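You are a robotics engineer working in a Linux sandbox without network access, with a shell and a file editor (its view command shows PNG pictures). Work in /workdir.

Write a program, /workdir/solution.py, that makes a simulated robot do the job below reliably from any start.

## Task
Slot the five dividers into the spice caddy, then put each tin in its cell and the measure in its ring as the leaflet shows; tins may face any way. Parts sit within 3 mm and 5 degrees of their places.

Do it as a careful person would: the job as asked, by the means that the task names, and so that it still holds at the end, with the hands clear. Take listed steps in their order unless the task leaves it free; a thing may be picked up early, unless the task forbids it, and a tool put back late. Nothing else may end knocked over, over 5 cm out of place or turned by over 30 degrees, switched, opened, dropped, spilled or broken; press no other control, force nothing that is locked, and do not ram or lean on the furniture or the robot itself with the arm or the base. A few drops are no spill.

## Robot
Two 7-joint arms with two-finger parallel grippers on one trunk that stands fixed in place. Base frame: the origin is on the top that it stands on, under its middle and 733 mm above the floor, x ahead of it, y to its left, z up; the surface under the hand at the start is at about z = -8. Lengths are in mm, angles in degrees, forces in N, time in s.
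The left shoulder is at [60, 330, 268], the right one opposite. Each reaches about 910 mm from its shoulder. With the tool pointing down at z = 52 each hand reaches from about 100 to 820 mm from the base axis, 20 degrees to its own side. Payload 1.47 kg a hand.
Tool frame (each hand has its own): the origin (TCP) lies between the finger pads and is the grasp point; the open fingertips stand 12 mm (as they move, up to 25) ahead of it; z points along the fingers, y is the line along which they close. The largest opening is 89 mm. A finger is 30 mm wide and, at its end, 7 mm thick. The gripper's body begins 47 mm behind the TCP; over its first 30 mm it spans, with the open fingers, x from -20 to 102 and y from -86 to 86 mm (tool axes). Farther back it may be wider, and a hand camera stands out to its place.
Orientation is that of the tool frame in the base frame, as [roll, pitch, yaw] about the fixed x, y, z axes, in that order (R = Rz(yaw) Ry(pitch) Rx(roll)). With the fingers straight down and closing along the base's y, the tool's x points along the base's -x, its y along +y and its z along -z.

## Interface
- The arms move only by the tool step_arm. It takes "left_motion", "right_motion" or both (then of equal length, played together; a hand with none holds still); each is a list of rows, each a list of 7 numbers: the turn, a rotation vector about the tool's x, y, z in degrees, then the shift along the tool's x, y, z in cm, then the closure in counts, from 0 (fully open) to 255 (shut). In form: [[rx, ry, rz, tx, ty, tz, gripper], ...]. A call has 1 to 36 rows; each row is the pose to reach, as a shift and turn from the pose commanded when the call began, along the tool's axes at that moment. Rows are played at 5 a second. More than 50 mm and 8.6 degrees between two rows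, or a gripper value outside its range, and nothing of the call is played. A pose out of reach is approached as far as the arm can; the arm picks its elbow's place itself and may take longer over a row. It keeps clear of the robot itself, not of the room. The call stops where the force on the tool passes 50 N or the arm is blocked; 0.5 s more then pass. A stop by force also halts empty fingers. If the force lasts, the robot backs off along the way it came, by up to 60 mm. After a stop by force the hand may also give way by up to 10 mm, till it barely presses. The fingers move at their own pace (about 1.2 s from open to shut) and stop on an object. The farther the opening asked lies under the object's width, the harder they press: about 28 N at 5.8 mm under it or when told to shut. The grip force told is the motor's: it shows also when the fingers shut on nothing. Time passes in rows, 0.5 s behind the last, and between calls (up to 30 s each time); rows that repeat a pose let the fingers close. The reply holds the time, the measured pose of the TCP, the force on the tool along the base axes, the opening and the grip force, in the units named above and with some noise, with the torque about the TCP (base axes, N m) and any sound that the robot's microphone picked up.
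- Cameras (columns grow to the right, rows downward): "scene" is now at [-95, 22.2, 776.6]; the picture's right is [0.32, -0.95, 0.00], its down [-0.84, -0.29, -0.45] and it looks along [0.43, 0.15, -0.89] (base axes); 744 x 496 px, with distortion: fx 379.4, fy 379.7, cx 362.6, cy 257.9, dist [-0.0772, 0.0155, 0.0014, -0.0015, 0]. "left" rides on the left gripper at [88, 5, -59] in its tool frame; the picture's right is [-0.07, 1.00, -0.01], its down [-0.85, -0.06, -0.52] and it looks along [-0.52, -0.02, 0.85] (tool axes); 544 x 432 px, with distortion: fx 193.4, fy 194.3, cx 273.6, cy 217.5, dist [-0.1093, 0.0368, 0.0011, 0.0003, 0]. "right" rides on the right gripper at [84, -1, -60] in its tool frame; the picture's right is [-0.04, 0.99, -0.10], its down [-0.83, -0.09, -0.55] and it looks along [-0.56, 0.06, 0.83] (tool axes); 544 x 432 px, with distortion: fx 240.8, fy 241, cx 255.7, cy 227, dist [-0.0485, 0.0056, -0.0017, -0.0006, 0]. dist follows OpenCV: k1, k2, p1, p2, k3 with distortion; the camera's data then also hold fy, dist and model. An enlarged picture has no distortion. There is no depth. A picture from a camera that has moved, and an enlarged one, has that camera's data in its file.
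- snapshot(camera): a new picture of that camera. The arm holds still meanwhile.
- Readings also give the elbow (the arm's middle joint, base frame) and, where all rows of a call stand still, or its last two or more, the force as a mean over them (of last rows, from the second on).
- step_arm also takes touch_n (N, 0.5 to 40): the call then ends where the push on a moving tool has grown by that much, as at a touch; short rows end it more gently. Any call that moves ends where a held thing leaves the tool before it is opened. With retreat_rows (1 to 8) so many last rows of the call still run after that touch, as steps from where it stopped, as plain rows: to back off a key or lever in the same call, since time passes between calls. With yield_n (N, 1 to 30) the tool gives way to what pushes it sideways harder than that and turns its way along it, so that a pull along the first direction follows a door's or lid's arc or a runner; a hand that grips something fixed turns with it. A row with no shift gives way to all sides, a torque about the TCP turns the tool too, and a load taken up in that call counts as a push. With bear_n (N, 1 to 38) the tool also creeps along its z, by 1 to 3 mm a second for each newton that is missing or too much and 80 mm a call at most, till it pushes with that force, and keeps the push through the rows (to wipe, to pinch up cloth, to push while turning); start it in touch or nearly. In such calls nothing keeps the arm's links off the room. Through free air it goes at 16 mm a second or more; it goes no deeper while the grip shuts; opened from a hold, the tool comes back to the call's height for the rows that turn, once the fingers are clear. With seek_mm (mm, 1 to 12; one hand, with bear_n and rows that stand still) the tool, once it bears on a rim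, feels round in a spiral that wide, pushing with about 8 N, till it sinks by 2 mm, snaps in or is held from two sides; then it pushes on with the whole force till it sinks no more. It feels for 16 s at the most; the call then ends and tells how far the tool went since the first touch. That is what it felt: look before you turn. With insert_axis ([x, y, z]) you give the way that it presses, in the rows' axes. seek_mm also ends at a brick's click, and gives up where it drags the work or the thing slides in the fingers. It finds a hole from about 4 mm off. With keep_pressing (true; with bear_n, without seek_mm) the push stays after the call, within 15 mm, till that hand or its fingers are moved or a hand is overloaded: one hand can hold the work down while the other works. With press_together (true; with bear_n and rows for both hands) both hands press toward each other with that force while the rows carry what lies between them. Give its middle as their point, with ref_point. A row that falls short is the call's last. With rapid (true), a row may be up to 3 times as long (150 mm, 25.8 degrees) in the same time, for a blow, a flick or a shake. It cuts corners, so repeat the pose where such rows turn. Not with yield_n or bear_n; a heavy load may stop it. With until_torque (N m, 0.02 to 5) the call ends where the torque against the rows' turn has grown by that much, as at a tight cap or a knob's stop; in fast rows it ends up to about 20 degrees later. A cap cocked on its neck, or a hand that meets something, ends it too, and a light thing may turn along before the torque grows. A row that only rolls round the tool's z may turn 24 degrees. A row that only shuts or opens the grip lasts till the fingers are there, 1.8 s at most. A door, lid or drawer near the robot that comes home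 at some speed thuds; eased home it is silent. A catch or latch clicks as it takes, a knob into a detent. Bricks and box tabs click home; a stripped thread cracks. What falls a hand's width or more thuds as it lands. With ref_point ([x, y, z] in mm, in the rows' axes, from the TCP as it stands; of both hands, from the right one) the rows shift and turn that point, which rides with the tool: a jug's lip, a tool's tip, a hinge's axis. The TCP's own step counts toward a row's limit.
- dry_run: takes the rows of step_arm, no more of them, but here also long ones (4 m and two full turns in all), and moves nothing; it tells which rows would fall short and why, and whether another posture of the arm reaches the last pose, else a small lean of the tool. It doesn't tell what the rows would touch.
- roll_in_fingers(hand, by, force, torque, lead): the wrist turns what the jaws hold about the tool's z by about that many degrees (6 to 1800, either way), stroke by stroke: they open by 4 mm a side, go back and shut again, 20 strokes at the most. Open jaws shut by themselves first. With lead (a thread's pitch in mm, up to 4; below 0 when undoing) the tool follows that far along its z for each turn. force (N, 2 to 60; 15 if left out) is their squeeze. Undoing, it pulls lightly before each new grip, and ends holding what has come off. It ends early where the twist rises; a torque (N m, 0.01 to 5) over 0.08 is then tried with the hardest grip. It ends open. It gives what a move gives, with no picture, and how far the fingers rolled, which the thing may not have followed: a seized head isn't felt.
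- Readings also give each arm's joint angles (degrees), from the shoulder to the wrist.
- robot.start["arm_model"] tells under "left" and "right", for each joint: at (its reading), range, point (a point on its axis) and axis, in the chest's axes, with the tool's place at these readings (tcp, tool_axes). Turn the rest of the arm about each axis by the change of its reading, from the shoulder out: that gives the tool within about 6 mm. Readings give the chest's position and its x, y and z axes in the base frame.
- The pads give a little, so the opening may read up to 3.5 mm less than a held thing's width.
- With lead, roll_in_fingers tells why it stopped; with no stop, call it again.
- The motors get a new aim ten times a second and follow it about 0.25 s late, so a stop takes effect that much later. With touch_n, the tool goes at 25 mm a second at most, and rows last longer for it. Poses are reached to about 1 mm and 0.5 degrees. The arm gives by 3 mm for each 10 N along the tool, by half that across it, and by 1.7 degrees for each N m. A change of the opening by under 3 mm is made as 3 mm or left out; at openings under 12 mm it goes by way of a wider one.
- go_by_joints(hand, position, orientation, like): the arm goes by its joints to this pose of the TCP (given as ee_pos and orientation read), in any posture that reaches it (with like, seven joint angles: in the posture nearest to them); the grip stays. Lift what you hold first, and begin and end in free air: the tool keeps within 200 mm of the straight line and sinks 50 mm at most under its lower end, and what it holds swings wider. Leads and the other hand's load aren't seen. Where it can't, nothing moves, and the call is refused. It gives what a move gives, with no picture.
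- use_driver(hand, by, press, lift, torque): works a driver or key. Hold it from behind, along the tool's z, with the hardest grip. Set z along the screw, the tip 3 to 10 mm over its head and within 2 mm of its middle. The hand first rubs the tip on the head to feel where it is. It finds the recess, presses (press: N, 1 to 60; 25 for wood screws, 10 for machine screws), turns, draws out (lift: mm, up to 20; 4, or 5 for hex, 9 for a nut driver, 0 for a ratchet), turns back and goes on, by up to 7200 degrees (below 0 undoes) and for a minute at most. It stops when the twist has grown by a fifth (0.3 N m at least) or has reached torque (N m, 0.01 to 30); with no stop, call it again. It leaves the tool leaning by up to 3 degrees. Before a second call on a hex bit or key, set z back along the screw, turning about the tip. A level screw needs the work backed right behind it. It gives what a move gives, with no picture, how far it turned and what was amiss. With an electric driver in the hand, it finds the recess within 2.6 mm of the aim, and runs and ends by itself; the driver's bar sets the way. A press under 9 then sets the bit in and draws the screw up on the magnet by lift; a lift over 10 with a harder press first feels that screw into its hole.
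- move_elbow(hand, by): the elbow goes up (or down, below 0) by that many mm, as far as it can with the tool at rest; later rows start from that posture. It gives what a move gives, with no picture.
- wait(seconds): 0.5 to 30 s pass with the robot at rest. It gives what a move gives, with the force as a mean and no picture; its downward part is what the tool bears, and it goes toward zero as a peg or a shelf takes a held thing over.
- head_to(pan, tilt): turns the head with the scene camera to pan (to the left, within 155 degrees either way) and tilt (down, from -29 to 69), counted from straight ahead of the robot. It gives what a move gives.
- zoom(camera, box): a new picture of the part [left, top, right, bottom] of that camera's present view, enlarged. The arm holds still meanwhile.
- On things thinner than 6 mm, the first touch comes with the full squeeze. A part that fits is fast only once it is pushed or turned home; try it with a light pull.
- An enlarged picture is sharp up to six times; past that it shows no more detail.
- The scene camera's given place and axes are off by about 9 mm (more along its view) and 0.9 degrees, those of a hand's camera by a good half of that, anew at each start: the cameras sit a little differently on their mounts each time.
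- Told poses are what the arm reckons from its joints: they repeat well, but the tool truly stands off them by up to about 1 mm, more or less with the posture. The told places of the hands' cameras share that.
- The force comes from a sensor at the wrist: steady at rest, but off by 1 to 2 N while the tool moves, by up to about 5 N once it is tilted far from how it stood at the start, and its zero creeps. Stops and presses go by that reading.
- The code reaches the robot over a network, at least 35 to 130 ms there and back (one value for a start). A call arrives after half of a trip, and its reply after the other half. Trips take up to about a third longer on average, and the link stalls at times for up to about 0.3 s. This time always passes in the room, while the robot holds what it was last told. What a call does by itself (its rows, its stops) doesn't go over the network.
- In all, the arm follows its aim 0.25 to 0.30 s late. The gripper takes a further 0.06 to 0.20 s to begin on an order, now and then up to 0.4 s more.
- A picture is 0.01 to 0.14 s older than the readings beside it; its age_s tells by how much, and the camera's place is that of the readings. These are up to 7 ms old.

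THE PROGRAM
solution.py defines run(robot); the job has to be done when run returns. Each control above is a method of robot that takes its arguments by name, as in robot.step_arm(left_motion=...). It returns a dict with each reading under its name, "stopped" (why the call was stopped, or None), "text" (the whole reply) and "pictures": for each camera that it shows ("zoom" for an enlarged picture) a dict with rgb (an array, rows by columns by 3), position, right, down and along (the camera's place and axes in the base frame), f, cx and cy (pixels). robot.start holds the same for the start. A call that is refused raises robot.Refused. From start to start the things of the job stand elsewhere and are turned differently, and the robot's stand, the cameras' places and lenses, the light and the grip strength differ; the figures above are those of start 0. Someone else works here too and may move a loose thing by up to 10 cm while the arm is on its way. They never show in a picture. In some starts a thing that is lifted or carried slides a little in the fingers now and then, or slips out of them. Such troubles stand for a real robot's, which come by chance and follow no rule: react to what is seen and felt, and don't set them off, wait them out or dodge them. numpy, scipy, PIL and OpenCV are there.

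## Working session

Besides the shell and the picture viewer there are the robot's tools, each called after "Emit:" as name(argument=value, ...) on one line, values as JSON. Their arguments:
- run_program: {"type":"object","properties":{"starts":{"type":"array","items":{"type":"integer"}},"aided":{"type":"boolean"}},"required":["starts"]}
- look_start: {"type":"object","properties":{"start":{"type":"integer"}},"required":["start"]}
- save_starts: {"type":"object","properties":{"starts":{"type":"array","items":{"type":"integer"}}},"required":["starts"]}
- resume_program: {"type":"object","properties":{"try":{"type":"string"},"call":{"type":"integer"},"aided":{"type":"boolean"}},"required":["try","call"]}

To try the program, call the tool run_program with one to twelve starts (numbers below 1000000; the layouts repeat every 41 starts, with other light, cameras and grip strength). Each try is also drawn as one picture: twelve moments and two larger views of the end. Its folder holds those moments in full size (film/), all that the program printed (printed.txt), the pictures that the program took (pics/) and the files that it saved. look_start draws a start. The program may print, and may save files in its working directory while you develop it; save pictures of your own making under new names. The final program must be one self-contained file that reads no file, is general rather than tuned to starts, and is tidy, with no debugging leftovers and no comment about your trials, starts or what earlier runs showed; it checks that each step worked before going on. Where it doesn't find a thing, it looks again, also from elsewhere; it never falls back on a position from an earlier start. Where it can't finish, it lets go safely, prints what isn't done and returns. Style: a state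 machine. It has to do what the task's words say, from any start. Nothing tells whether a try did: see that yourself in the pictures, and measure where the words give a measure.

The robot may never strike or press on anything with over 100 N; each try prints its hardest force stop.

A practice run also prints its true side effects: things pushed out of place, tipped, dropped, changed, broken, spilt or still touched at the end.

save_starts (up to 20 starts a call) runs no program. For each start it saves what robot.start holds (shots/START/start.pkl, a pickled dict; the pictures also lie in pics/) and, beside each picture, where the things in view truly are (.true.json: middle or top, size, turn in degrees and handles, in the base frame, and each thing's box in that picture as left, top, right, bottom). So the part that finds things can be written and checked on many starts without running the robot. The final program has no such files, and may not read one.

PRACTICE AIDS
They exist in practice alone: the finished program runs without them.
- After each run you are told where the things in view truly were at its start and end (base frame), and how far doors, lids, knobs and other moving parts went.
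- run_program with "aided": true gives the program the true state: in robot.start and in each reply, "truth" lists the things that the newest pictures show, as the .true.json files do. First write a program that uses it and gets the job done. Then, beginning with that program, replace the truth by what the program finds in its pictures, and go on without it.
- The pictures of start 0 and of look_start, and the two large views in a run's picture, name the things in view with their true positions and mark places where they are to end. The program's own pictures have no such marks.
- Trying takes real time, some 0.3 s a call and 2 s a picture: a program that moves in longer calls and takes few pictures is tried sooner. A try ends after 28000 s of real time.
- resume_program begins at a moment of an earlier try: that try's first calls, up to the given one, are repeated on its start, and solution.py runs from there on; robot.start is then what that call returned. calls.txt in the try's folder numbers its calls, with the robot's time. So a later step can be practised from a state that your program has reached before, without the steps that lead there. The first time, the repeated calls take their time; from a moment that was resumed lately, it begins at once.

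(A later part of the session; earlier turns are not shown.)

View /tmp/m.png

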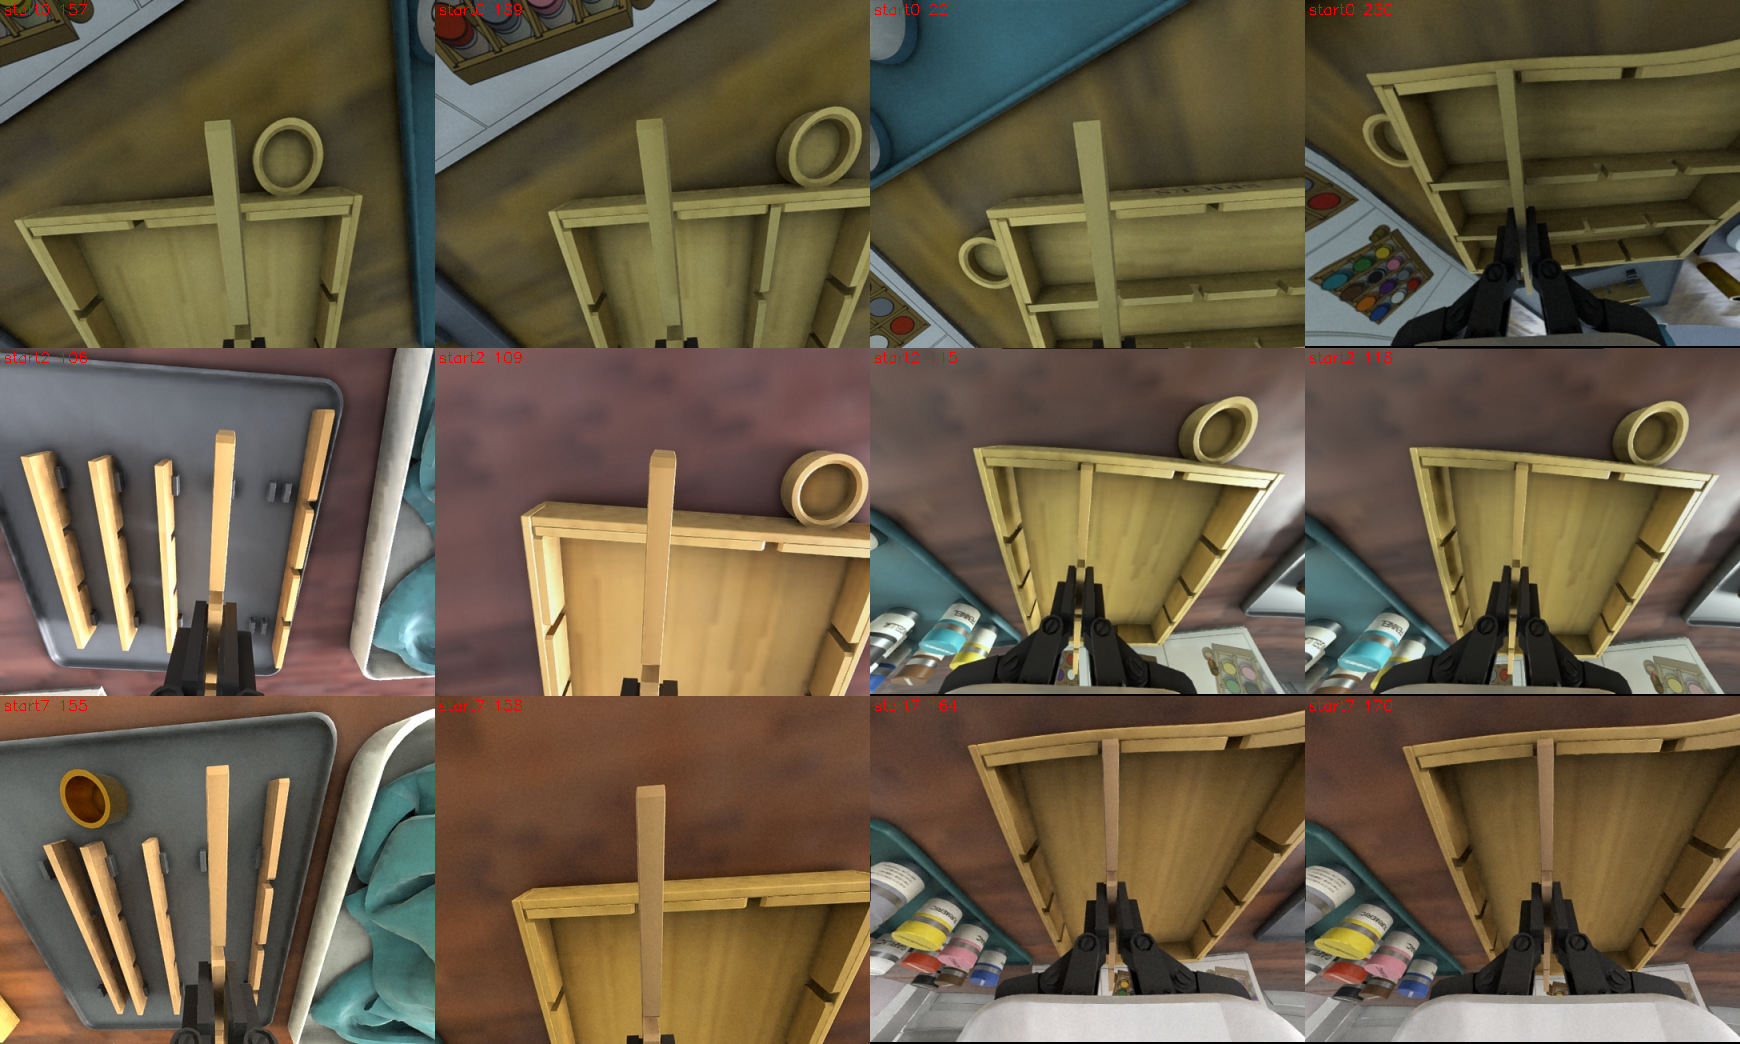

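```bash
cd /workdir && ls . src dev && wc -l src/*.py && cat src/00* src/10_geometry.py src/20_view.py
```

```text
.:
dev
pics
runs
shots
solution.py
src
start0

dev:
base0.py
build.py
ed.py
harness.py
l.sh
leaf0.pkl
leaf1.pkl
leaf10.pkl
leaf11.pkl
leaf12.pkl
leaf13.pkl
leaf14.pkl
leaf15.pkl
leaf16.pkl
leaf17.pkl
leaf18.pkl
leaf19.pkl
leaf2.pkl
leaf20.pkl
leaf21.pkl
leaf22.pkl
leaf23.pkl
leaf24.pkl
leaf25.pkl
leaf26.pkl
leaf27.pkl
leaf28.pkl
leaf29.pkl
leaf3.pkl
leaf30.pkl
leaf31.pkl
leaf32.pkl
leaf33.pkl
leaf34.pkl
leaf35.pkl
leaf36.pkl
leaf37.pkl
leaf38.pkl
leaf39.pkl
leaf4.pkl
leaf40.pkl
leaf5.pkl
leaf6.pkl
leaf7.pkl
leaf8.pkl
leaf9.pkl
lib.py
m.py
mont.py
simplan.py
v.py
x_survey.py

src:
10_geometry.py
20_view.py
25_things.py
30_arm.py
40_finding.py
50_room.py
60_planning.py
70_looking.py
80_job.py
  135 src/10_geometry.py
  118 src/20_view.py
  352 src/25_things.py
  282 src/30_arm.py
  223 src/40_finding.py
  181 src/50_room.py
   74 src/60_planning.py
  105 src/70_looking.py
  300 src/80_job.py
 1770 total
"""Assembles the spice caddy: five dividers, then twelve tins, then the measure.

Lengths are in mm and angles in degrees, in the robot's base frame. A tool pose is
[x, y, z, yaw, tilt, roll]: yaw is the bearing of the hand's camera side, tilt swings
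the fingers toward that side, and roll swings them along their closing line.
"""
import copy
import itertools
from collections import namedtuple

import cv2
import numpy as np
from scipy import ndimage
from scipy.optimize import least_squares, linear_sum_assignment
from scipy.spatial import cKDTree
from scipy.spatial.transform import Rotation

UP = np.array([0.0, 0.0, 1.0])


class Trouble(Exception):
    """A step did not work; the state machine decides what to try next."""


# ---------------------------------------------------------------- geometry

def wrap(angle, period=360.0):
    return (angle + period / 2) % period - period / 2


def heading(yaw):
    a = np.radians(yaw)
    return np.stack([np.cos(a), np.sin(a), np.zeros_like(a)], -1)


def bearing(v):
    v = np.asarray(v)
    return np.degrees(np.arctan2(v[..., 1], v[..., 0]))


def norm(v):
    return np.linalg.norm(v, axis=-1)


def unit(v):
    return v / np.maximum(norm(v), 1e-9)[..., None]


def apart(a, b):
    """Distance as seen from above."""
    return norm(np.asarray(a)[..., :2] - np.asarray(b)[..., :2])


def at_height(point, z):
    moved = np.array(point, float)
    moved[..., 2] = z
    return moved


def turn_by(vector):
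    """The rotation matrix for a rotation vector."""
    return cv2.Rodrigues(np.radians(np.asarray(vector, float)))[0]


def make_pose(point, yaw, tilt=0.0, roll=0.0):
    return np.array([*point[:3], yaw, tilt, roll], float)


def shifted(pose, by):
    return pose + np.r_[by, 0.0, 0.0, 0.0]


def axes_of(pose):
    """The tool's axes as columns, for one pose or many."""
    angles = np.asarray(pose)[..., 3:] * [1, -1, 1] + [0, 0, 180]
    return Rotation.from_euler("ZYX", angles, degrees=True).as_matrix()


def pose_from(point, axes):
    """The pose, or the poses, of a tool with these axes."""
    tilt = np.degrees(np.arcsin(np.clip(axes[..., 2, 0], -1, 1)))
    roll = np.degrees(np.arctan2(-axes[..., 2, 1], -axes[..., 2, 2]))
    return np.concatenate([point, np.stack([bearing(axes[..., 0]), tilt, roll], -1)], -1)


def to_segment(points, a, b):
    """Distance of points from the segment a-b."""
    along = b - a
    t = np.clip((points - a) @ along / max(along @ along, 1e-9), 0, 1)
    return norm(points - a - t[..., None] * along)


def across(axis):
    """Two unit vectors square to the axis and to each other."""
    first = unit(np.cross(axis, [1.0, 0, 0] if abs(axis[0]) < 0.7 else [0, 1.0, 0]))
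    return first, np.cross(axis, first)


def spokes(count, axis=UP):
    a = np.linspace(0, 2 * np.pi, count, endpoint=False)[:, None]
    first, second = across(axis)
    return np.cos(a) * first + np.sin(a) * second


class Patch:
    """A rectangular grid of points in a plane, round a middle."""

    def __init__(self, middle, half, step, u=(1.0, 0, 0), v=(0, 1.0, 0)):
        self.middle, self.step = np.array(middle, float), step
        self.u, self.v = np.array(u), np.array(v)
        self.half = np.round(np.broadcast_to(half, 2) / step).astype(int)
        self.points = self.at(*np.meshgrid(*(np.arange(2 * n + 1) for n in self.half)))

    def at(self, column, row):
        a = (np.asarray(column) - self.half[0])[..., None] * self.step
        b = (np.asarray(row) - self.half[1])[..., None] * self.step
        return self.middle + a * self.u + b * self.v


def peaks(score, radius, least):
    """Local maxima as (score, column, row), the best first."""
    rows, columns = np.nonzero((score >= ndimage.maximum_filter(score, int(2 * radius + 1))) & (score > least))
    return sorted(zip(score[rows, columns], columns, rows), reverse=True)


def slide(image, columns, rows):
    """The image as read at an offset from each pixel."""
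    matrix = np.float32([[1, 0, -columns], [0, 1, -rows]])
    return cv2.warpAffine(image, matrix, image.shape[1::-1], flags=cv2.INTER_LINEAR)


def blur(image, sigma):
    return cv2.GaussianBlur(image, (0, 0), sigma)


# ---------------------------------------------------------------- pictures

class View:
    """A picture, with the camera that took it and the part of it that the hand leaves free."""

    def __init__(self, picture, mount=None, tint=1.0):
        self.rgb, self.tint = np.asarray(picture["rgb"], np.float32), tint
        self.told_place = np.array(picture["position"], float)
        told = np.array([picture["right"], picture["down"], picture["along"]], float).T
        self.told_axes = Rotation.from_matrix(told).as_matrix()
        self.focal = np.array([picture["f"], picture.get("fy", picture["f"])], float)
        self.centre = np.array([picture["cx"], picture["cy"]], float)
        self.distortion = np.array(picture.get("dist", np.zeros(5)), float)
        self.free = np.zeros(self.rgb.shape[:2], np.uint8)
        self.free[4:-4, 4:-4] = 1
        self.remount(np.zeros(6) if mount is None else mount)

    def remount(self, mount):
        """Corrects the told camera by a shift and a turn in its own axes."""
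        self.mount = mount
        self.place = self.told_place + self.told_axes @ mount[:3]
        self.axes = self.told_axes @ turn_by(mount[3:])

    def project(self, points):
        local = (np.asarray(points) - self.place) @ self.axes
        depth = np.maximum(local[..., 2], 1e-3)
        x, y = local[..., 0] / depth, local[..., 1] / depth
        shrink = np.minimum(1.0, 3.0 / np.maximum(np.hypot(x, y), 1e-9))
        x, y = x * shrink, y * shrink
        k1, k2, p1, p2, k3 = self.distortion
        r = x * x + y * y
        radial = 1 + r * (k1 + r * (k2 + r * k3))
        bent = [x * radial + 2 * p1 * x * y + p2 * (r + 2 * x * x),
                y * radial + 2 * p2 * x * y + p1 * (r + 2 * y * y)]
        return np.stack(bent, -1) * self.focal + self.centre

    def hide(self, corners):
        hull = cv2.convexHull(np.round(self.project(corners)).astype(np.int32))
        cv2.fillConvexPoly(self.free, hull, 0)

    def without(self, things):
        """A copy in which whatever these things cover is masked."""
        other = copy.copy(self)
        other.free = self.free.copy()
        for thing in things:
            other.hide((thing.surface()[:, None] + 2 * spokes(4)).reshape(-1, 3))
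        return other

    def sample(self, points):
        """The colours at points in space, and which of them are in plain sight."""
        pixels = self.project(points).astype(np.float32)
        shape = pixels.shape[:-1]
        pixels = pixels.reshape(shape[0], -1, 2)
        colours = cv2.remap(self.rgb, pixels, None, cv2.INTER_LINEAR, borderMode=cv2.BORDER_REPLICATE)
        seen = cv2.remap(self.free, pixels, None, cv2.INTER_NEAREST)
        return colours.reshape(*shape, 3), seen.reshape(shape) > 0

    def grain(self, point):
        """What a pixel spans at that point."""
        return max((point - self.place) @ self.axes[:, 2], 1.0) / self.focal[0]


def lightness(rgb):
    return np.log(rgb.mean(-1) + 12)


def warm_lightness(rgb):
    """Lightness that favours wood over grey."""
    return np.log(np.maximum(rgb @ np.float32([0.7, 0.6, -0.3]), 0) + 20)


def log_colour(rgb):
    return np.log(rgb + 25)


class Edges:
    """The steps that a picture shows next to the points of an outline.

    With a tone function, a step is a fall of that tone along the outward normal;
    without, it is any change of colour.
    """

    def __init__(self, view, points, normals, tangents, shown, reach, tone=None, least=0.08):
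        self.view = view
        pixels = view.project(points)
        run = unit(view.project(points + 0.5 * tangents) - pixels)
        outward = (view.project(points + 0.5 * normals) - pixels) * 2
        side = np.stack([-run[:, 1], run[:, 0]], -1)
        stretch = np.sum(side * outward, -1)
        self.side = side * np.where(stretch < 0, -1, 1)[:, None]
        self.grain = np.maximum((points - view.place) @ view.axes[:, 2], 1.0) / view.focal[0]
        window = np.clip(reach * np.maximum(np.abs(stretch), 0.5 / self.grain), 2.0, 60.0)
        offsets = np.arange(-np.ceil(window.max()) - 3, np.ceil(window.max()) + 3.1, 0.5)
        grid = (pixels[:, None, None] + offsets[:, None, None] * self.side[:, None, None]
                + np.arange(-2, 3)[:, None] * run[:, None, None]).astype(np.float32)
        grid = grid.reshape(len(points), -1, 2)
        colours = cv2.remap(view.rgb, grid, None, cv2.INTER_LINEAR).reshape(len(points), -1, 5, 3).mean(2)
        free = cv2.remap(view.free, grid, None, cv2.INTER_NEAREST).reshape(len(points), -1, 5).min(2)
        if tone:
            step = -ndimage.gaussian_filter1d(tone(colours), 1.6, axis=1, order=1) * 6
        else:
            step = norm(ndimage.gaussian_filter1d(log_colour(colours), 1.6, axis=1, order=1)) * 4
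        step *= ndimage.minimum_filter1d(free, 9, axis=1)
        weight = np.clip(1 - 0.5 * (offsets / window[:, None]) ** 2, 0, 1) * (np.abs(offsets) <= window[:, None])
        rows = np.arange(len(points))[:, None]
        merit = step * weight * (step > least) * (step >= ndimage.maximum_filter1d(step, 3, axis=1))
        best = np.clip(np.argmax(merit, 1), 4, len(offsets) - 5)[:, None]
        near = best + np.arange(-4, 5)
        mass = norm(ndimage.gaussian_filter1d(colours, 1.0, axis=1, order=1))[rows, near] ** 2 + 1e-9
        self.pixels = pixels + (np.sum(mass * offsets[near], 1) / mass.sum(1))[:, None] * self.side
        self.in_sight = shown & (free[:, len(offsets) // 2 - 4:len(offsets) // 2 + 5].min(1) > 0)
        self.found = self.in_sight & (merit.max(1) > 0)

    def misses(self, points):
        """How far the outline's points lie from their steps, in mm."""
        return (np.sum((self.view.project(points) - self.pixels) * self.side, -1) * self.grain)[self.found]

cat: 'src/00*': No such file or directory
```

```bash
cd /workdir && cat src/25_things.py
```

```text
# ---------------------------------------------------------------- things

def box_surface(low, high, step):
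    ticks = [np.linspace(a, b, int(np.ceil((b - a) / step)) + 1) for a, b in zip(low, high)]
    grid = np.stack(np.meshgrid(*ticks), -1).reshape(-1, 3)
    return grid[np.any((grid == low) | (grid == high), 1)]


def straight_edge(a, b, normal, shown, count):
    a, b = np.array(a, float), np.array(b, float)
    return (np.linspace(a, b, count), np.tile(normal, (count, 1)), np.tile(unit(b - a), (count, 1)),
            np.full(count, shown))


class Thing:
    """A rigid thing. Its shape is given in its own axes at nominal size."""
    tone = None

    def __init__(self, place, axes, scale):
        self.place, self.axes, self.scale = np.array(place, float), axes, scale

    @property
    def yaw(self):
        return bearing(self.axes[:, 0])

    def world(self, points):
        return self.place + np.asarray(points) @ self.axes.T * self.scale

    def local(self, points):
        return (np.asarray(points) - self.place) @ self.axes / self.scale

    def put(self, place, axes):
        other = copy.copy(self)
        other.place, other.axes = place, axes
        return other

    def nudged(self, change):
        """A copy that is shifted along, and turned about, its own axes, and grown by a percentage."""
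        other = self.put(self.place + self.axes @ change[:3], self.axes @ turn_by(change[3:6]))
        other.scale = self.scale * (1 + change[6] / 100)
        return other

    def edges_in(self, view, reach):
        points, normals, tangents, shown = map(np.concatenate, zip(*self.outline(self.local(view.place))))
        return points, Edges(view, self.world(points), normals @ self.axes.T, tangents @ self.axes.T,
                             shown, reach, type(self).tone)

    def fitted(self, views, spread, reaches):
        """The thing moved so that its outline fits the pictures, and the share of it that does.

        spread tells how far each figure of nudged() may stray. Six more entries let the
        camera's mount vary too; the views then keep the corrected mount.
        """
        spread = np.r_[spread, np.zeros(13 - len(spread))]
        free, mounts = spread > 0, [view.mount for view in views]

        def varied(values):
            change = np.zeros(13)
            change[free] = values
            if free[7:].any():
                for view, mount in zip(views, mounts):
                    view.remount(mount + change[7:])
            return self.nudged(change)

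        def misses(values):
            thing = varied(values)
            return np.concatenate([edges.misses(thing.world(points)) for points, edges in matches])

        def cost(values):
            miss = misses(values) / max(0.25, reach / 6)
            return np.r_[np.sign(miss) * np.sqrt(np.log1p(miss * miss)), values / spread[free]]

        best = np.zeros(free.sum())
        for reach in reaches:
            matches = [varied(best).edges_in(view, reach) for view in views]
            if sum(edges.found.sum() for _, edges in matches) < 8:
                return self, 0.0
            best = least_squares(cost, best, max_nfev=15).x
        grain = np.concatenate([edges.grain[edges.found] for _, edges in matches])
        good = np.sum(np.abs(misses(best)) < np.maximum(reaches[-1] / 2, 0.9 * grain))
        return varied(best), good / max(sum(edges.in_sight.sum() for _, edges in matches), 20)


class Caddy(Thing):
    """Its origin is the middle of its rim; the ring is at the +x end, on the -y side."""
    tone = warm_lightness
    HALF_X, HALF_Y, HEIGHT, DEPTH = 130.0, 100.0, 38.0, 28.0
    RING, RING_RADIUS = np.array([149.0, -60.0, -15.5]), 20.0
    CELLS = np.array([(x, y, 0.0) for y in (61.3, 0, -61.3) for x in (-91.3, -30, 30, 91.3)])

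    def outline(self, eye):
        x, y = self.HALF_X, self.HALF_Y
        for s in (1, -1):
            yield straight_edge((s * x, 6 - y, 0), (s * x, y - 6, 0), (s, 0, 0), s * eye[0] < x, 32)
            yield straight_edge((6 - x, s * y, 0), (x - 6, s * y, 0), (0, s, 0), s * eye[1] < y, 40)

    def sides_borne_out(self, view):
        """How many points of its ends, and how many of its long sides, the picture shows in their places."""
        points, edges = self.edges_in(view, 1.5)
        good = points[edges.found][np.abs(edges.misses(self.world(points))) < 1]
        ends = np.sum(np.abs(good[:, 0]) == self.HALF_X)
        return ends, len(good) - ends

    def corners(self, margin=0.0):
        return self.world(box_corners(np.array([(-130, -100, -self.HEIGHT), (130, 100, 0)]), margin))

    def covers(self, point, margin=0.0):
        return bool(np.all(np.abs(self.local(point)[:2]) < np.array([self.HALF_X, self.HALF_Y]) + margin))

    def surface(self):
        x, y = self.HALF_X, self.HALF_Y
        rims = [box_surface((k - x, k - y, -20), (x - k, y - k, 20), 5) for k in (0, 10)]
        return self.world(np.concatenate([rim[rim[:, 2] == 0] for rim in rims]
                                         + [self.RING + self.RING_RADIUS * spokes(24)]))


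class Leaflet(Thing):
    """A sheet that leans back on a stand. The origin is the middle of its foot; x is its right."""
    tone = lightness
    HALF, LENGTH = 210.0, 297.0
    SLOPE, FACING = np.array([0, 0.5, 0.866]), np.array([0, -0.866, 0.5])

    def sheet(self, middle, half, step):
        """A patch on the sheet, upright as it is read."""
        return Patch(self.world([middle[0], 0, 0] + middle[1] * self.SLOPE), half, step,
                     self.axes[:, 0] * self.scale, -self.axes @ self.SLOPE * self.scale)

    def faces(self, view):
        return unit(self.local(view.place) - 100 * self.SLOPE) @ self.FACING > 0.25

    def outline(self, eye):
        shown = eye @ self.FACING > 0
        yield straight_edge((5 - self.HALF, 0, 0), (self.HALF - 5, 0, 0), -self.SLOPE, shown, 30)
        for s in (1, -1):
            foot = np.array([s * self.HALF, 0, 0])
            yield straight_edge(foot + 5 * self.SLOPE, foot + 290 * self.SLOPE, (s, 0, 0), shown, 30)

    def surface(self):
        return self.sheet((0, self.LENGTH / 2), (self.HALF, self.LENGTH / 2), 10).points.reshape(-1, 3)


class Part(Thing):
    """A thing that goes into the caddy. Its origin is the middle of its top.

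    SPINS are the turns about its z that leave it as it was. To come and go, the fingers
    open by SLACK on each side of it.
    """
    name, HEIGHT, WIDTH, SPINS, SLACK = "", 0.0, 0.0, (), 4.0
    colour = None

    @property
    def middle(self):
        return self.world(-UP * self.HEIGHT / 2)

    @property
    def lean(self):
        return np.degrees(np.arccos(np.clip(self.axes[2, 2], -1, 1)))

    @property
    def opening(self):
        return self.WIDTH * self.scale + 2 * self.SLACK

    def overlaps(self, other):
        return np.min(norm(self.core()[:, None] - other.core())) < 0.4 * (self.WIDTH + other.WIDTH)

    def held(self, tilt, depth, offset=0.0):
        """The part in the frame of a tool that grips it at that tilt, so deep and so far along its x."""
        axes = axes_of(make_pose(np.zeros(3), 0, tilt)).T
        pads = (tip_lead(self.WIDTH * self.scale) - 6) * UP
        return self.put(pads - axes @ [offset, 0, 6 - depth + min(abs(tilt), 30) / 10], axes)

    def tool_poses(self, hold, spins):
        """Where a tool stands that has this hold on the part, for each of the spins."""
        axes = self.axes @ Rotation.from_rotvec(np.outer(spins, UP), degrees=True).as_matrix() @ hold.axes.T
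        return pose_from(self.place - axes @ hold.place, axes)

    def spun_like(self, other):
        """The part with the spin that brings its x nearest to the other's."""
        turns = [self.axes @ turn_by(spin * UP) for spin in self.SPINS]
        return self.put(self.place, max(turns, key=lambda axes: axes[:, 0] @ other.axes[:, 0]))


class Divider(Part):
    """Its length lies along x."""
    tone = warm_lightness
    HEIGHT, WIDTH, SPINS, SLACK, HALF, GRIP_OFFSETS = 28.0, 6.0, (0, 180), 3.2, 0.0, ()

    def core(self):
        return self.world(np.linspace(-self.HALF, self.HALF, 50)[:, None] * [1, 0, 0] - UP * self.HEIGHT / 2)

    def holds(self, arm):
        """The ways to hold it, with their costs. Each leaves one end in sight of the hand's camera."""
        for tilt, depth, offset in itertools.product((0, 12, -12, 24, -24, 36), (17, 10), self.GRIP_OFFSETS):
            hold = self.held(tilt, depth, offset * self.scale)
            if arm.would_see(hold.world([self.HALF + 4, 0, 0])):
                yield abs(tilt) / 8 + (17 - depth) / 3 + offset / 20, hold

    def located(self, views):
        return self.fitted(views, [8, 4, 2, 0, 0.7, 3], (6, 4, 3))

    def located_in_hand(self, view):
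        """Fits it as it hangs under the camera. Its near end is where the colour along its top first changes."""
        xs = np.arange(self.HALF - 30, self.HALF + 20, 0.25)
        colours, seen = view.sample(self.world(Patch([xs.mean(), 0, 0], (0, 1), 0.25).points + (xs - xs.mean())[:, None] * [1, 0, 0]))
        steps = 10 * norm(ndimage.gaussian_filter1d(log_colour(colours.mean(0)), 2, axis=0, order=1)) * seen.all(0)
        ends = xs[(steps > 0.15) & (steps >= ndimage.maximum_filter1d(steps, 9))]
        log("   ends", ends - self.HALF, steps[np.isin(xs, ends)], steps[:80].max())  #dbg
        slid = self.put(self.world([ends[0] - self.HALF, 0, 0]), self.axes) if len(ends) else self
        return slid.fitted([view], [0.3, 1.5, 0, 0, 0, 1], (2.5, 1.5))

    def outline(self, eye):
        x, y, z = self.HALF, self.WIDTH / 2, self.HEIGHT
        for s, t in itertools.product((1, -1), repeat=2):
            level = z * (t - 1) / 2
            top, face, end = t * (eye[2] - level) > 0, s * eye[1] > y, t * eye[0] > x
            yield straight_edge((5 - x, s * y, level), (x - 5, s * y, level), (0, s, t), top != face, 30)
            yield straight_edge((t * x, s * y, -6), (t * x, s * y, 6 - z), (t, s, 0),
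                                face != end and abs(eye[1]) > 0.3 * abs(eye[2]), 4)
            yield straight_edge((s * x, -0.5, level), (s * x, 0.5, level), (s, 0, t), top != (s * eye[0] > x), 4)

    def surface(self):
        corner = np.array([self.HALF, self.WIDTH / 2, 0])
        return self.world(box_surface(-corner - self.HEIGHT * UP, corner, 6))


class LongDivider(Divider):
    name, HALF, GRIP_OFFSETS = "long divider", 124.5, (30, 40, 50, 80)


class ShortDivider(Divider):
    name, HALF, GRIP_OFFSETS = "short divider", 94.5, (0, 8, 54, 62)


class Cylinder(Part):
    SPINS, GRIP_DEPTH = np.arange(0, 360, 7.5), 17.0

    def core(self):
        return self.middle[None]

    def holds(self, arm):
        """The ways to hold it, with their costs."""
        for tilt in (0, 12, -12, 24, -24, 36, -36, 46, -46, 56, 66):
            yield abs(tilt) / 8, self.held(tilt, self.GRIP_DEPTH)

    def located(self, views):
        """Fits it where it is thought to be; it may lean, as on the rim of a tray."""
        spread, reaches = [5, 5, 3, 8, 8], (5, 4, 3)
        best = first = self.fitted(views, spread, reaches)
        if 0.3 < first[1] < 0.8 and self.lean < 45:
            for tip in 13 * spokes(6):
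                other = first[0].nudged(np.r_[0, 0, 0, tip, 0]).fitted(views, spread, reaches[1:])
                if other[1] > max(best[1], first[1] + 0.06):
                    best = other
        return best

    def located_in_hand(self, view):
        return self.fitted([view], [4, 1.5, 3, 0, 3], (8, 4, 2))

    @staticmethod
    def circle(eye, radius, z, shown, sense=1):
        """shown(facing) picks the points by how squarely the wall below them faces the eye."""
        normals = spokes(36)
        points = radius * normals + z * UP
        facing = np.sum(unit(eye - points) * normals, 1)
        return points, sense * normals, np.cross(UP, normals), shown(facing)

    @staticmethod
    def flanks(eye, radius, top, bottom):
        off = norm(eye[:2])
        for s in (1, -1):
            normal = heading(bearing(eye) + s * np.degrees(np.arccos(min(radius / off, 1))))
            yield straight_edge(radius * normal + top * UP, radius * normal + bottom * UP, normal,
                                off > radius + 0.2 * abs(eye[2]), 6)

    def surface(self):
        rings = [self.WIDTH / 2 * spokes(32) - depth * UP for depth in np.linspace(0, self.HEIGHT, 9)]
        return self.world(np.concatenate(rings + [self.WIDTH / 4 * spokes(8)]))


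class Tin(Cylinder):
    name, HEIGHT, WIDTH, WALL_DEPTH = "tin", 56.0, 44.5, 35.0

    @staticmethod
    def wall_tone(colours):
        return colours.min(-1) / 200

    def outline(self, eye):
        yield self.circle(eye, self.WIDTH / 2, -1, lambda facing: facing * np.sign(eye[2]) < 0.02)
        yield self.circle(eye, self.WIDTH / 2, -13, lambda facing: facing > 0)
        yield self.circle(eye, self.WIDTH / 2 - 0.3, -46.5, lambda facing: facing > 0.12)
        yield from self.flanks(eye, self.WIDTH / 2 - 0.3, -24, -43)

    def lid_colour(self, view):
        """The lid's colour in a picture, or None if it isn't in sight."""
        eye = self.local(view.place)
        points = np.r_[12 * spokes(24), 17 * spokes(24)]
        if unit(eye)[2] < 0.5:
            points, _, _, shown = self.circle(eye, self.WIDTH / 2, -7, lambda facing: facing > 0.4)
            points = points[shown]
        if len(points):
            colours, seen = view.sample(self.world(points))
            if seen.mean() > 0.7:
                return np.median(colours[seen], 0) / view.tint
        return None


class Measure(Cylinder):
    name, HEIGHT, WIDTH, WALL_DEPTH, BORE = "measure", 40.0, 28.0, 20.0, 22.0
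    GRIP_DEPTH = 14.0

    @staticmethod
    def wall_tone(colours):
        return 1.5 * (colours[..., 1] - colours[..., 2]) / (colours[..., 1] + 10)

    def outline(self, eye):
        yield self.circle(eye, self.WIDTH / 2, 0, lambda facing: (facing > 0) | (eye[2] > 0))
        yield self.circle(eye, self.BORE / 2, 0, lambda facing: np.full(36, unit(eye)[2] > 0.4), -1)
        yield self.circle(eye, self.WIDTH / 2, -self.HEIGHT, lambda facing: facing > 0.3)
        yield from self.flanks(eye, self.WIDTH / 2, -8, 5 - self.HEIGHT)


class Seat:
    """A place in the caddy that a step of the leaflet fills. foot is the spot on which the part stands."""

    def __init__(self, step, name, kind, foot, yaw=0.0, colour=None):
        self.step, self.name, self.kind, self.colour = step, name, kind, colour
        self.foot, self.yaw = at_height([*foot[:2], 0], -Caddy.DEPTH), yaw
        self.filled = False

    def part(self, caddy):
        top = caddy.world(self.foot + self.kind.HEIGHT * UP)
        return self.kind(top, caddy.axes @ turn_by(self.yaw * UP), caddy.scale)


class Spot:
    """A place outside the caddy where a part has stood, so that another can stand there for a while."""

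    def __init__(self, part):
        self.kind, self.former = type(part), part.put(part.place, np.eye(3))

    def part(self, caddy):
        return self.former


def list_seats(colours):
    return ([Seat(1, f"long divider {i + 1}", LongDivider, (0, y)) for i, y in enumerate((30, -30))]
            + [Seat(2, f"short divider {i + 1}", ShortDivider, (x, 0), 90) for i, x in enumerate((-60, 0, 60))]
            + [Seat(3 + i // 4, f"tin {i % 4 + 1} of row {i // 4 + 1}", Tin, cell, colour=colour)
               for i, (cell, colour) in enumerate(zip(Caddy.CELLS, colours))]
            + [Seat(6, "measure", Measure, Caddy.RING)])
```

```bash
cd /workdir && cat src/30_arm.py
```

```text
# ---------------------------------------------------------------- arms

WIDEST = 88.8
TWIST_LIMIT = 128.0
TOUCH = 3.0


def tip_lead(opening):
    """How far the fingertips stand ahead of the TCP."""
    return np.sqrt(55.0 ** 2 - (opening / 2 - 9.5) ** 2) - 30.0


def hand_boxes(opening):
    """The hand as boxes (low corner, high corner) in the tool frame; the camera comes last."""
    tip, inner = tip_lead(opening), opening / 2
    finger = [((-15, inner, tip - 38), (15, inner + 7, tip)),
              ((-13, inner, tip - 40), (13, inner + 13, tip - 13)),
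              ((-14, inner, tip - 52), (14, inner + 24, tip - 39)),
              ((-12, min(inner + 4, 28), -85), (12, 48 + 0.86 * inner, tip - 52))]
    mirrored = [((a[0], -b[1], a[2]), (b[0], -a[1], b[2])) for a, b in finger]
    body = [((-24, -50, -70), (24, 50, -44)), ((-50, -52, -150), (34, 52, -66)),
            ((-45, -45, -260), (45, 45, -150)), ((30, -22, -115), (106, 22, -50))]
    return np.array(finger + mirrored + body, float)


def loaded_boxes(opening, load):
    if load is None:
        return hand_boxes(opening)
    points = load.surface()
    pieces = np.array_split(points[np.argsort(points[:, 0])], 3)
    return np.r_[hand_boxes(opening), [(piece.min(0), piece.max(0)) for piece in pieces]]


def box_corners(box, margin=0.0):
    return np.array(list(itertools.product(*zip(box[0] - margin, box[1] + margin))))


def clearance(poses, boxes, points):
    """For each pose, the least distance between the points and boxes that ride with the tool."""
    middle, half = boxes.mean(1), (boxes[:, 1] - boxes[:, 0]) / 2
    low, high = boxes[:, 0].min(0) - 40, boxes[:, 1].max(0) + 40
    least = np.full(len(poses), 40.0)
    for i, (pose, axes) in enumerate(zip(poses, axes_of(poses))):
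        local = (points - pose[:3]) @ axes
        local = local[np.all((local > low) & (local < high), 1)]
        if len(local):
            out = np.abs(local[:, None] - middle) - half
            least[i] = min(40.0, np.min(norm(np.maximum(out, 0)) + np.minimum(out.max(-1), 0)))
    return least


def lowest(poses, boxes):
    corners = np.concatenate([box_corners(box) for box in boxes])
    return np.asarray(poses)[..., 2] + (axes_of(poses)[..., 2, :] @ corners.T).min(-1)


def subdivide(start, path, shift, turn):
    """The poses along a path, no farther apart than the given shift and turn."""
    poses = []
    for goal in path:
        change = goal - start
        count = int(max(1, np.ceil(norm(change[:3]) / shift), np.ceil(np.abs(change[3:]).sum() / turn)))
        poses += [start + change * k / count for k in range(1, count + 1)]
        start = goal
    return np.array(poses)


class Kinematics:
    """Postures of one arm with its elbow up."""

    def __init__(self, start, side):
        model = start["arm_model"][side]
        chest, turn = np.array(start["chest position"]), np.array(start["chest axes"])
        self.at = np.array(model["at"])
        self.points = np.array(model["point"]) @ turn + chest
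        self.axes = unit(np.array(model["axis"]) @ turn)
        self.tcp = np.array(model["tcp"]) @ turn + chest
        self.tool = Rotation.from_matrix((np.array(model["tool_axes"]) @ turn).T).as_matrix()
        self.limits = np.array(model["range"]).T + [[6], [-6]]
        self.limits[0, [1, 3]] = -48, 32
        self.shoulder = self.points[0]

    def forward(self, joints):
        """Joint places, joint axes, TCPs and tool axes for many sets of joint angles."""
        turn, shift = np.tile(np.eye(3), (len(joints), 1, 1)), np.zeros((len(joints), 3))
        places, axes = [], []
        for point, axis, angles in zip(self.points, self.axes, np.radians(joints - self.at).T):
            places.append(turn @ point + shift)
            axes.append(turn @ axis)
            turn = turn @ Rotation.from_rotvec(angles[:, None] * axis).as_matrix()
            shift = places[-1] - turn @ point
        return np.stack(places, 1), np.stack(axes, 1), turn @ self.tcp + shift, turn @ self.tool

    def poses(self, joints):
        return pose_from(*self.forward(joints)[2:])

    def solve(self, poses):
        """Joint angles for many poses, and which of the poses they reach."""
        poses = np.asarray(poses)
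        goal, sense = axes_of(poses), np.sign(self.axes[0, 2])
        outward = bearing(poses[:, :3] - self.shoulder)
        twist = wrap(poses[:, 3] - outward)
        joints = np.zeros((len(poses), 7)) + [0, 15, 0, 110, 0, 55, 0]
        joints[:, 0], joints[:, 6] = sense * outward, -sense * twist
        freedom = np.array([1, 1, 0.05, 1, 1, 1, 1])
        for _ in range(30):
            places, axes, tcp, tool = self.forward(joints)
            miss = np.c_[poses[:, :3] - tcp, 200 * Rotation.from_matrix(goal @ tool.transpose(0, 2, 1)).as_rotvec()]
            if np.abs(miss).max() < 0.05:
                break
            rates = np.concatenate([np.cross(axes, tcp[:, None] - places), 200 * axes], 2) * freedom[:, None]
            damping = (10 + 40 * norm(miss))[:, None, None] * np.eye(7)
            step = np.linalg.solve(rates @ rates.transpose(0, 2, 1) + damping, rates @ miss[..., None])
            step = np.degrees(step[..., 0]) * freedom
            joints = np.clip(joints + step / np.maximum(1, np.abs(step).max(1) / 15)[:, None], *self.limits)
        return joints, (norm(miss) < 1.0) & (np.abs(joints[:, 6]) < 165)

    def balls(self, joints):
        """Middles and radii of balls that enclose the arm from its elbow to its wrist."""
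        places, axes, _, _ = self.forward(joints)
        elbow, wrist = places[:, 3], places[:, 5]
        back = axes[:, 4] * np.sign(np.sum(axes[:, 4] * (elbow - wrist), 1))[:, None]
        middles = [elbow, places[:, 6]] + [wrist + back * k for k in (0, 60, 120, 180, 240, 300)]
        return np.stack(middles, 1), np.array([90.0, 50, 70, 70, 60, 55, 55, 60])


class Arm:
    """One arm with its gripper and camera. It keeps track of the pose last commanded."""

    def __init__(self, robot, side):
        self.robot, self.side = robot, side
        self.kinematics = Kinematics(robot.start, side)
        self.read(robot.start)
        self.aim = self.pose.copy()
        self.closure = 0.0
        self.mount, self.tint = np.zeros(6), np.ones(3)
        self.lens = View(robot.start["pictures"][side])
        self.lens_place = (self.lens.place - self.pose[:3]) @ axes_of(self.pose)
        self.lens_axes = axes_of(self.pose).T @ self.lens.axes
        self.load = None
        self.mask_hand(self.lens)

    def read(self, reply):
        def reading(name):
            return np.array(reply[f"{self.side}_{name}"], float)

        axes = Rotation.from_euler("xyz", reading("orientation"), degrees=True).as_matrix()
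        self.pose = self.unwound(pose_from(reading("ee_pos"), axes))
        self.force, self.moment = reading("wrist_force"), reading("moment")
        self.opening, self.joints = float(reading("grip_width")), reading("joint angles")
        self.stopped = reply.get("stopped")

    def outward(self, point):
        return bearing(np.asarray(point)[..., :3] - self.kinematics.shoulder)

    def twist(self, pose):
        return wrap(np.asarray(pose)[..., 3] - self.outward(pose))

    def unwound(self, pose):
        """The same pose, with its yaw counted so that the wrist never turns through its stop."""
        pose = np.array(pose, float)
        pose[..., 3] = self.outward(pose) + self.twist(pose)
        return pose

    def rows(self, poses):
        start = axes_of(self.aim)
        turns = Rotation.from_matrix(start.T @ axes_of(poses)).as_rotvec(degrees=True)
        return np.c_[turns, (poses[:, :3] - self.aim[:3]) @ start / 10, np.full(len(poses), self.closure)].tolist()

    def can_follow(self, path):
        poses = subdivide(self.aim, self.unwound(path), 40, 7.5)
        return "fall short" not in self.robot.dry_run(**{f"{self.side}_motion": self.rows(poses)})["text"]

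    def follow(self, path, pace=40.0, **options):
        """Moves along the path at pace mm a row. Returns whether it came to its end unstopped."""
        poses = subdivide(self.aim, self.unwound(path), pace, 7.5)
        poses = np.r_[poses, poses[-1:]]
        for part in np.array_split(poses, (len(poses) + 21) // 22):
            self.read(self.robot.step_arm(**{f"{self.side}_motion": self.rows(part)}, **options))
            if self.stopped:
                log("  stopped", self.side, self.stopped[:150], self.pose, self.force)  #dbg
                line = subdivide(self.aim, np.r_[[self.aim], part], 0.1, 0.1)
                self.aim = line[np.argmin(norm(line - self.pose))]
                break
            self.aim = part[-1]
        if norm(self.pose - self.aim) > 8:
            log("  FELL SHORT", self.side, self.aim, self.pose, self.joints)  #dbg
            self.aim = self.pose.copy()
            return False
        return not self.stopped

    def move(self, *path, pace=40.0):
        if not self.follow(path, pace):
            raise Trouble(f"the {self.side} arm did not get where it was sent")

    def feel_down(self, height, doubt):
        """Lowers the TCP gently to about that height. Returns where it touched, or None."""
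        for z, pace in ((height + doubt, 3.0), (height - doubt, 1.5)):
            if z < self.aim[2] and not self.follow([at_height(self.aim, z)], pace, touch_n=TOUCH):
                return self.pose[2]
        return None

    def swing(self, pose, joints):
        """Goes to the pose by the joints."""
        angles = Rotation.from_matrix(axes_of(pose)).as_euler("xyz", degrees=True)
        self.read(self.robot.go_by_joints(hand=self.side, position=pose[:3].tolist(),
                                          orientation=angles.tolist(), like=joints.tolist()))
        self.aim = self.unwound(pose)
        if self.stopped or norm(self.pose - self.aim) > 5:
            log("  swing stopped", self.stopped, self.pose, self.aim)  #dbg
            self.aim = self.pose.copy()
            raise Trouble(f"the {self.side} arm was stopped on its way")
        if np.abs(self.joints - joints).max() > 10: log("  POSTURE", self.joints, joints)  #dbg

    def boxes(self):
        return loaded_boxes(self.opening, self.load)

    def carried(self):
        """The load, which is kept in the tool's frame, as it hangs in the room."""
        axes = axes_of(self.pose)
        return self.load.put(self.pose[:3] + axes @ self.load.place, axes @ self.load.axes)

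    def note_load(self, part):
        axes = axes_of(self.pose)
        self.load = part.put((part.place - self.pose[:3]) @ axes, axes.T @ part.axes)

    def has(self, part):
        """Whether the shut fingers stand as far apart as the part is wide."""
        width = part.WIDTH * part.scale
        return max(width - 4.5, 1.0) < self.opening < width + 2

    def grip(self, opening):
        closure = float(np.clip((WIDEST - opening) / WIDEST * 255, 0, 255))
        if closure != self.closure:
            self.closure = closure
            self.read(self.robot.step_arm(**{f"{self.side}_motion": self.rows(np.array([self.aim] * 2))}))

    def rest(self):
        self.read(self.robot.wait(seconds=0.5))

    def camera_at(self, pose):
        """The view, without a new picture, that the hand's camera has at a pose."""
        view = copy.copy(self.lens)
        view.told_place = pose[:3] + axes_of(pose) @ self.lens_place
        view.told_axes = axes_of(pose) @ self.lens_axes
        view.remount(self.mount)
        return view

    def would_see(self, point):
        """Whether a point in the tool's frame lies inside the camera's picture."""
        pixel = self.camera_at(self.pose).project(self.pose[:3] + axes_of(self.pose) @ point)
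        return np.all((pixel > 4) & (pixel < np.array(self.lens.rgb.shape[1::-1]) - 4))

    def camera_pose(self, place, yaw, tilt):
        """The pose that puts the hand's camera at a place."""
        pose = make_pose(place, yaw, tilt)
        return shifted(pose, -axes_of(pose) @ self.lens_place)

    def look(self, points=None):
        """A picture, enlarged round the points where they fill only a part of it."""
        picture = None
        if points is not None:
            size = np.array(self.lens.rgb.shape[1::-1], float)
            pixels = np.clip(self.camera_at(self.pose).project(np.reshape(points, (-1, 3))), 0, size)
            low, high = pixels.min(0), pixels.max(0)
            share = max(np.max((high - low) / size), 1 / 6)
            if share < 0.85:
                low = np.clip((low + high - share * size) / 2, 0, size * (1 - share))
                box = np.floor(np.r_[low, low + share * size]).tolist()
                picture = self.robot.zoom(camera=self.side, box=box)["pictures"]["zoom"]
        if picture is None:
            picture = self.robot.snapshot(camera=self.side)["pictures"][self.side]
        view = View(picture, self.mount, self.tint)
        self.mask_hand(view)
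        return view

    def mask_hand(self, view):
        margin = 2.0 if self.mount.any() else 6.0
        for box in hand_boxes(self.opening)[:-2]:
            view.hide(self.pose[:3] + np.maximum(box_corners(box, margin), [-99, -99, -85]) @ axes_of(self.pose).T)
```

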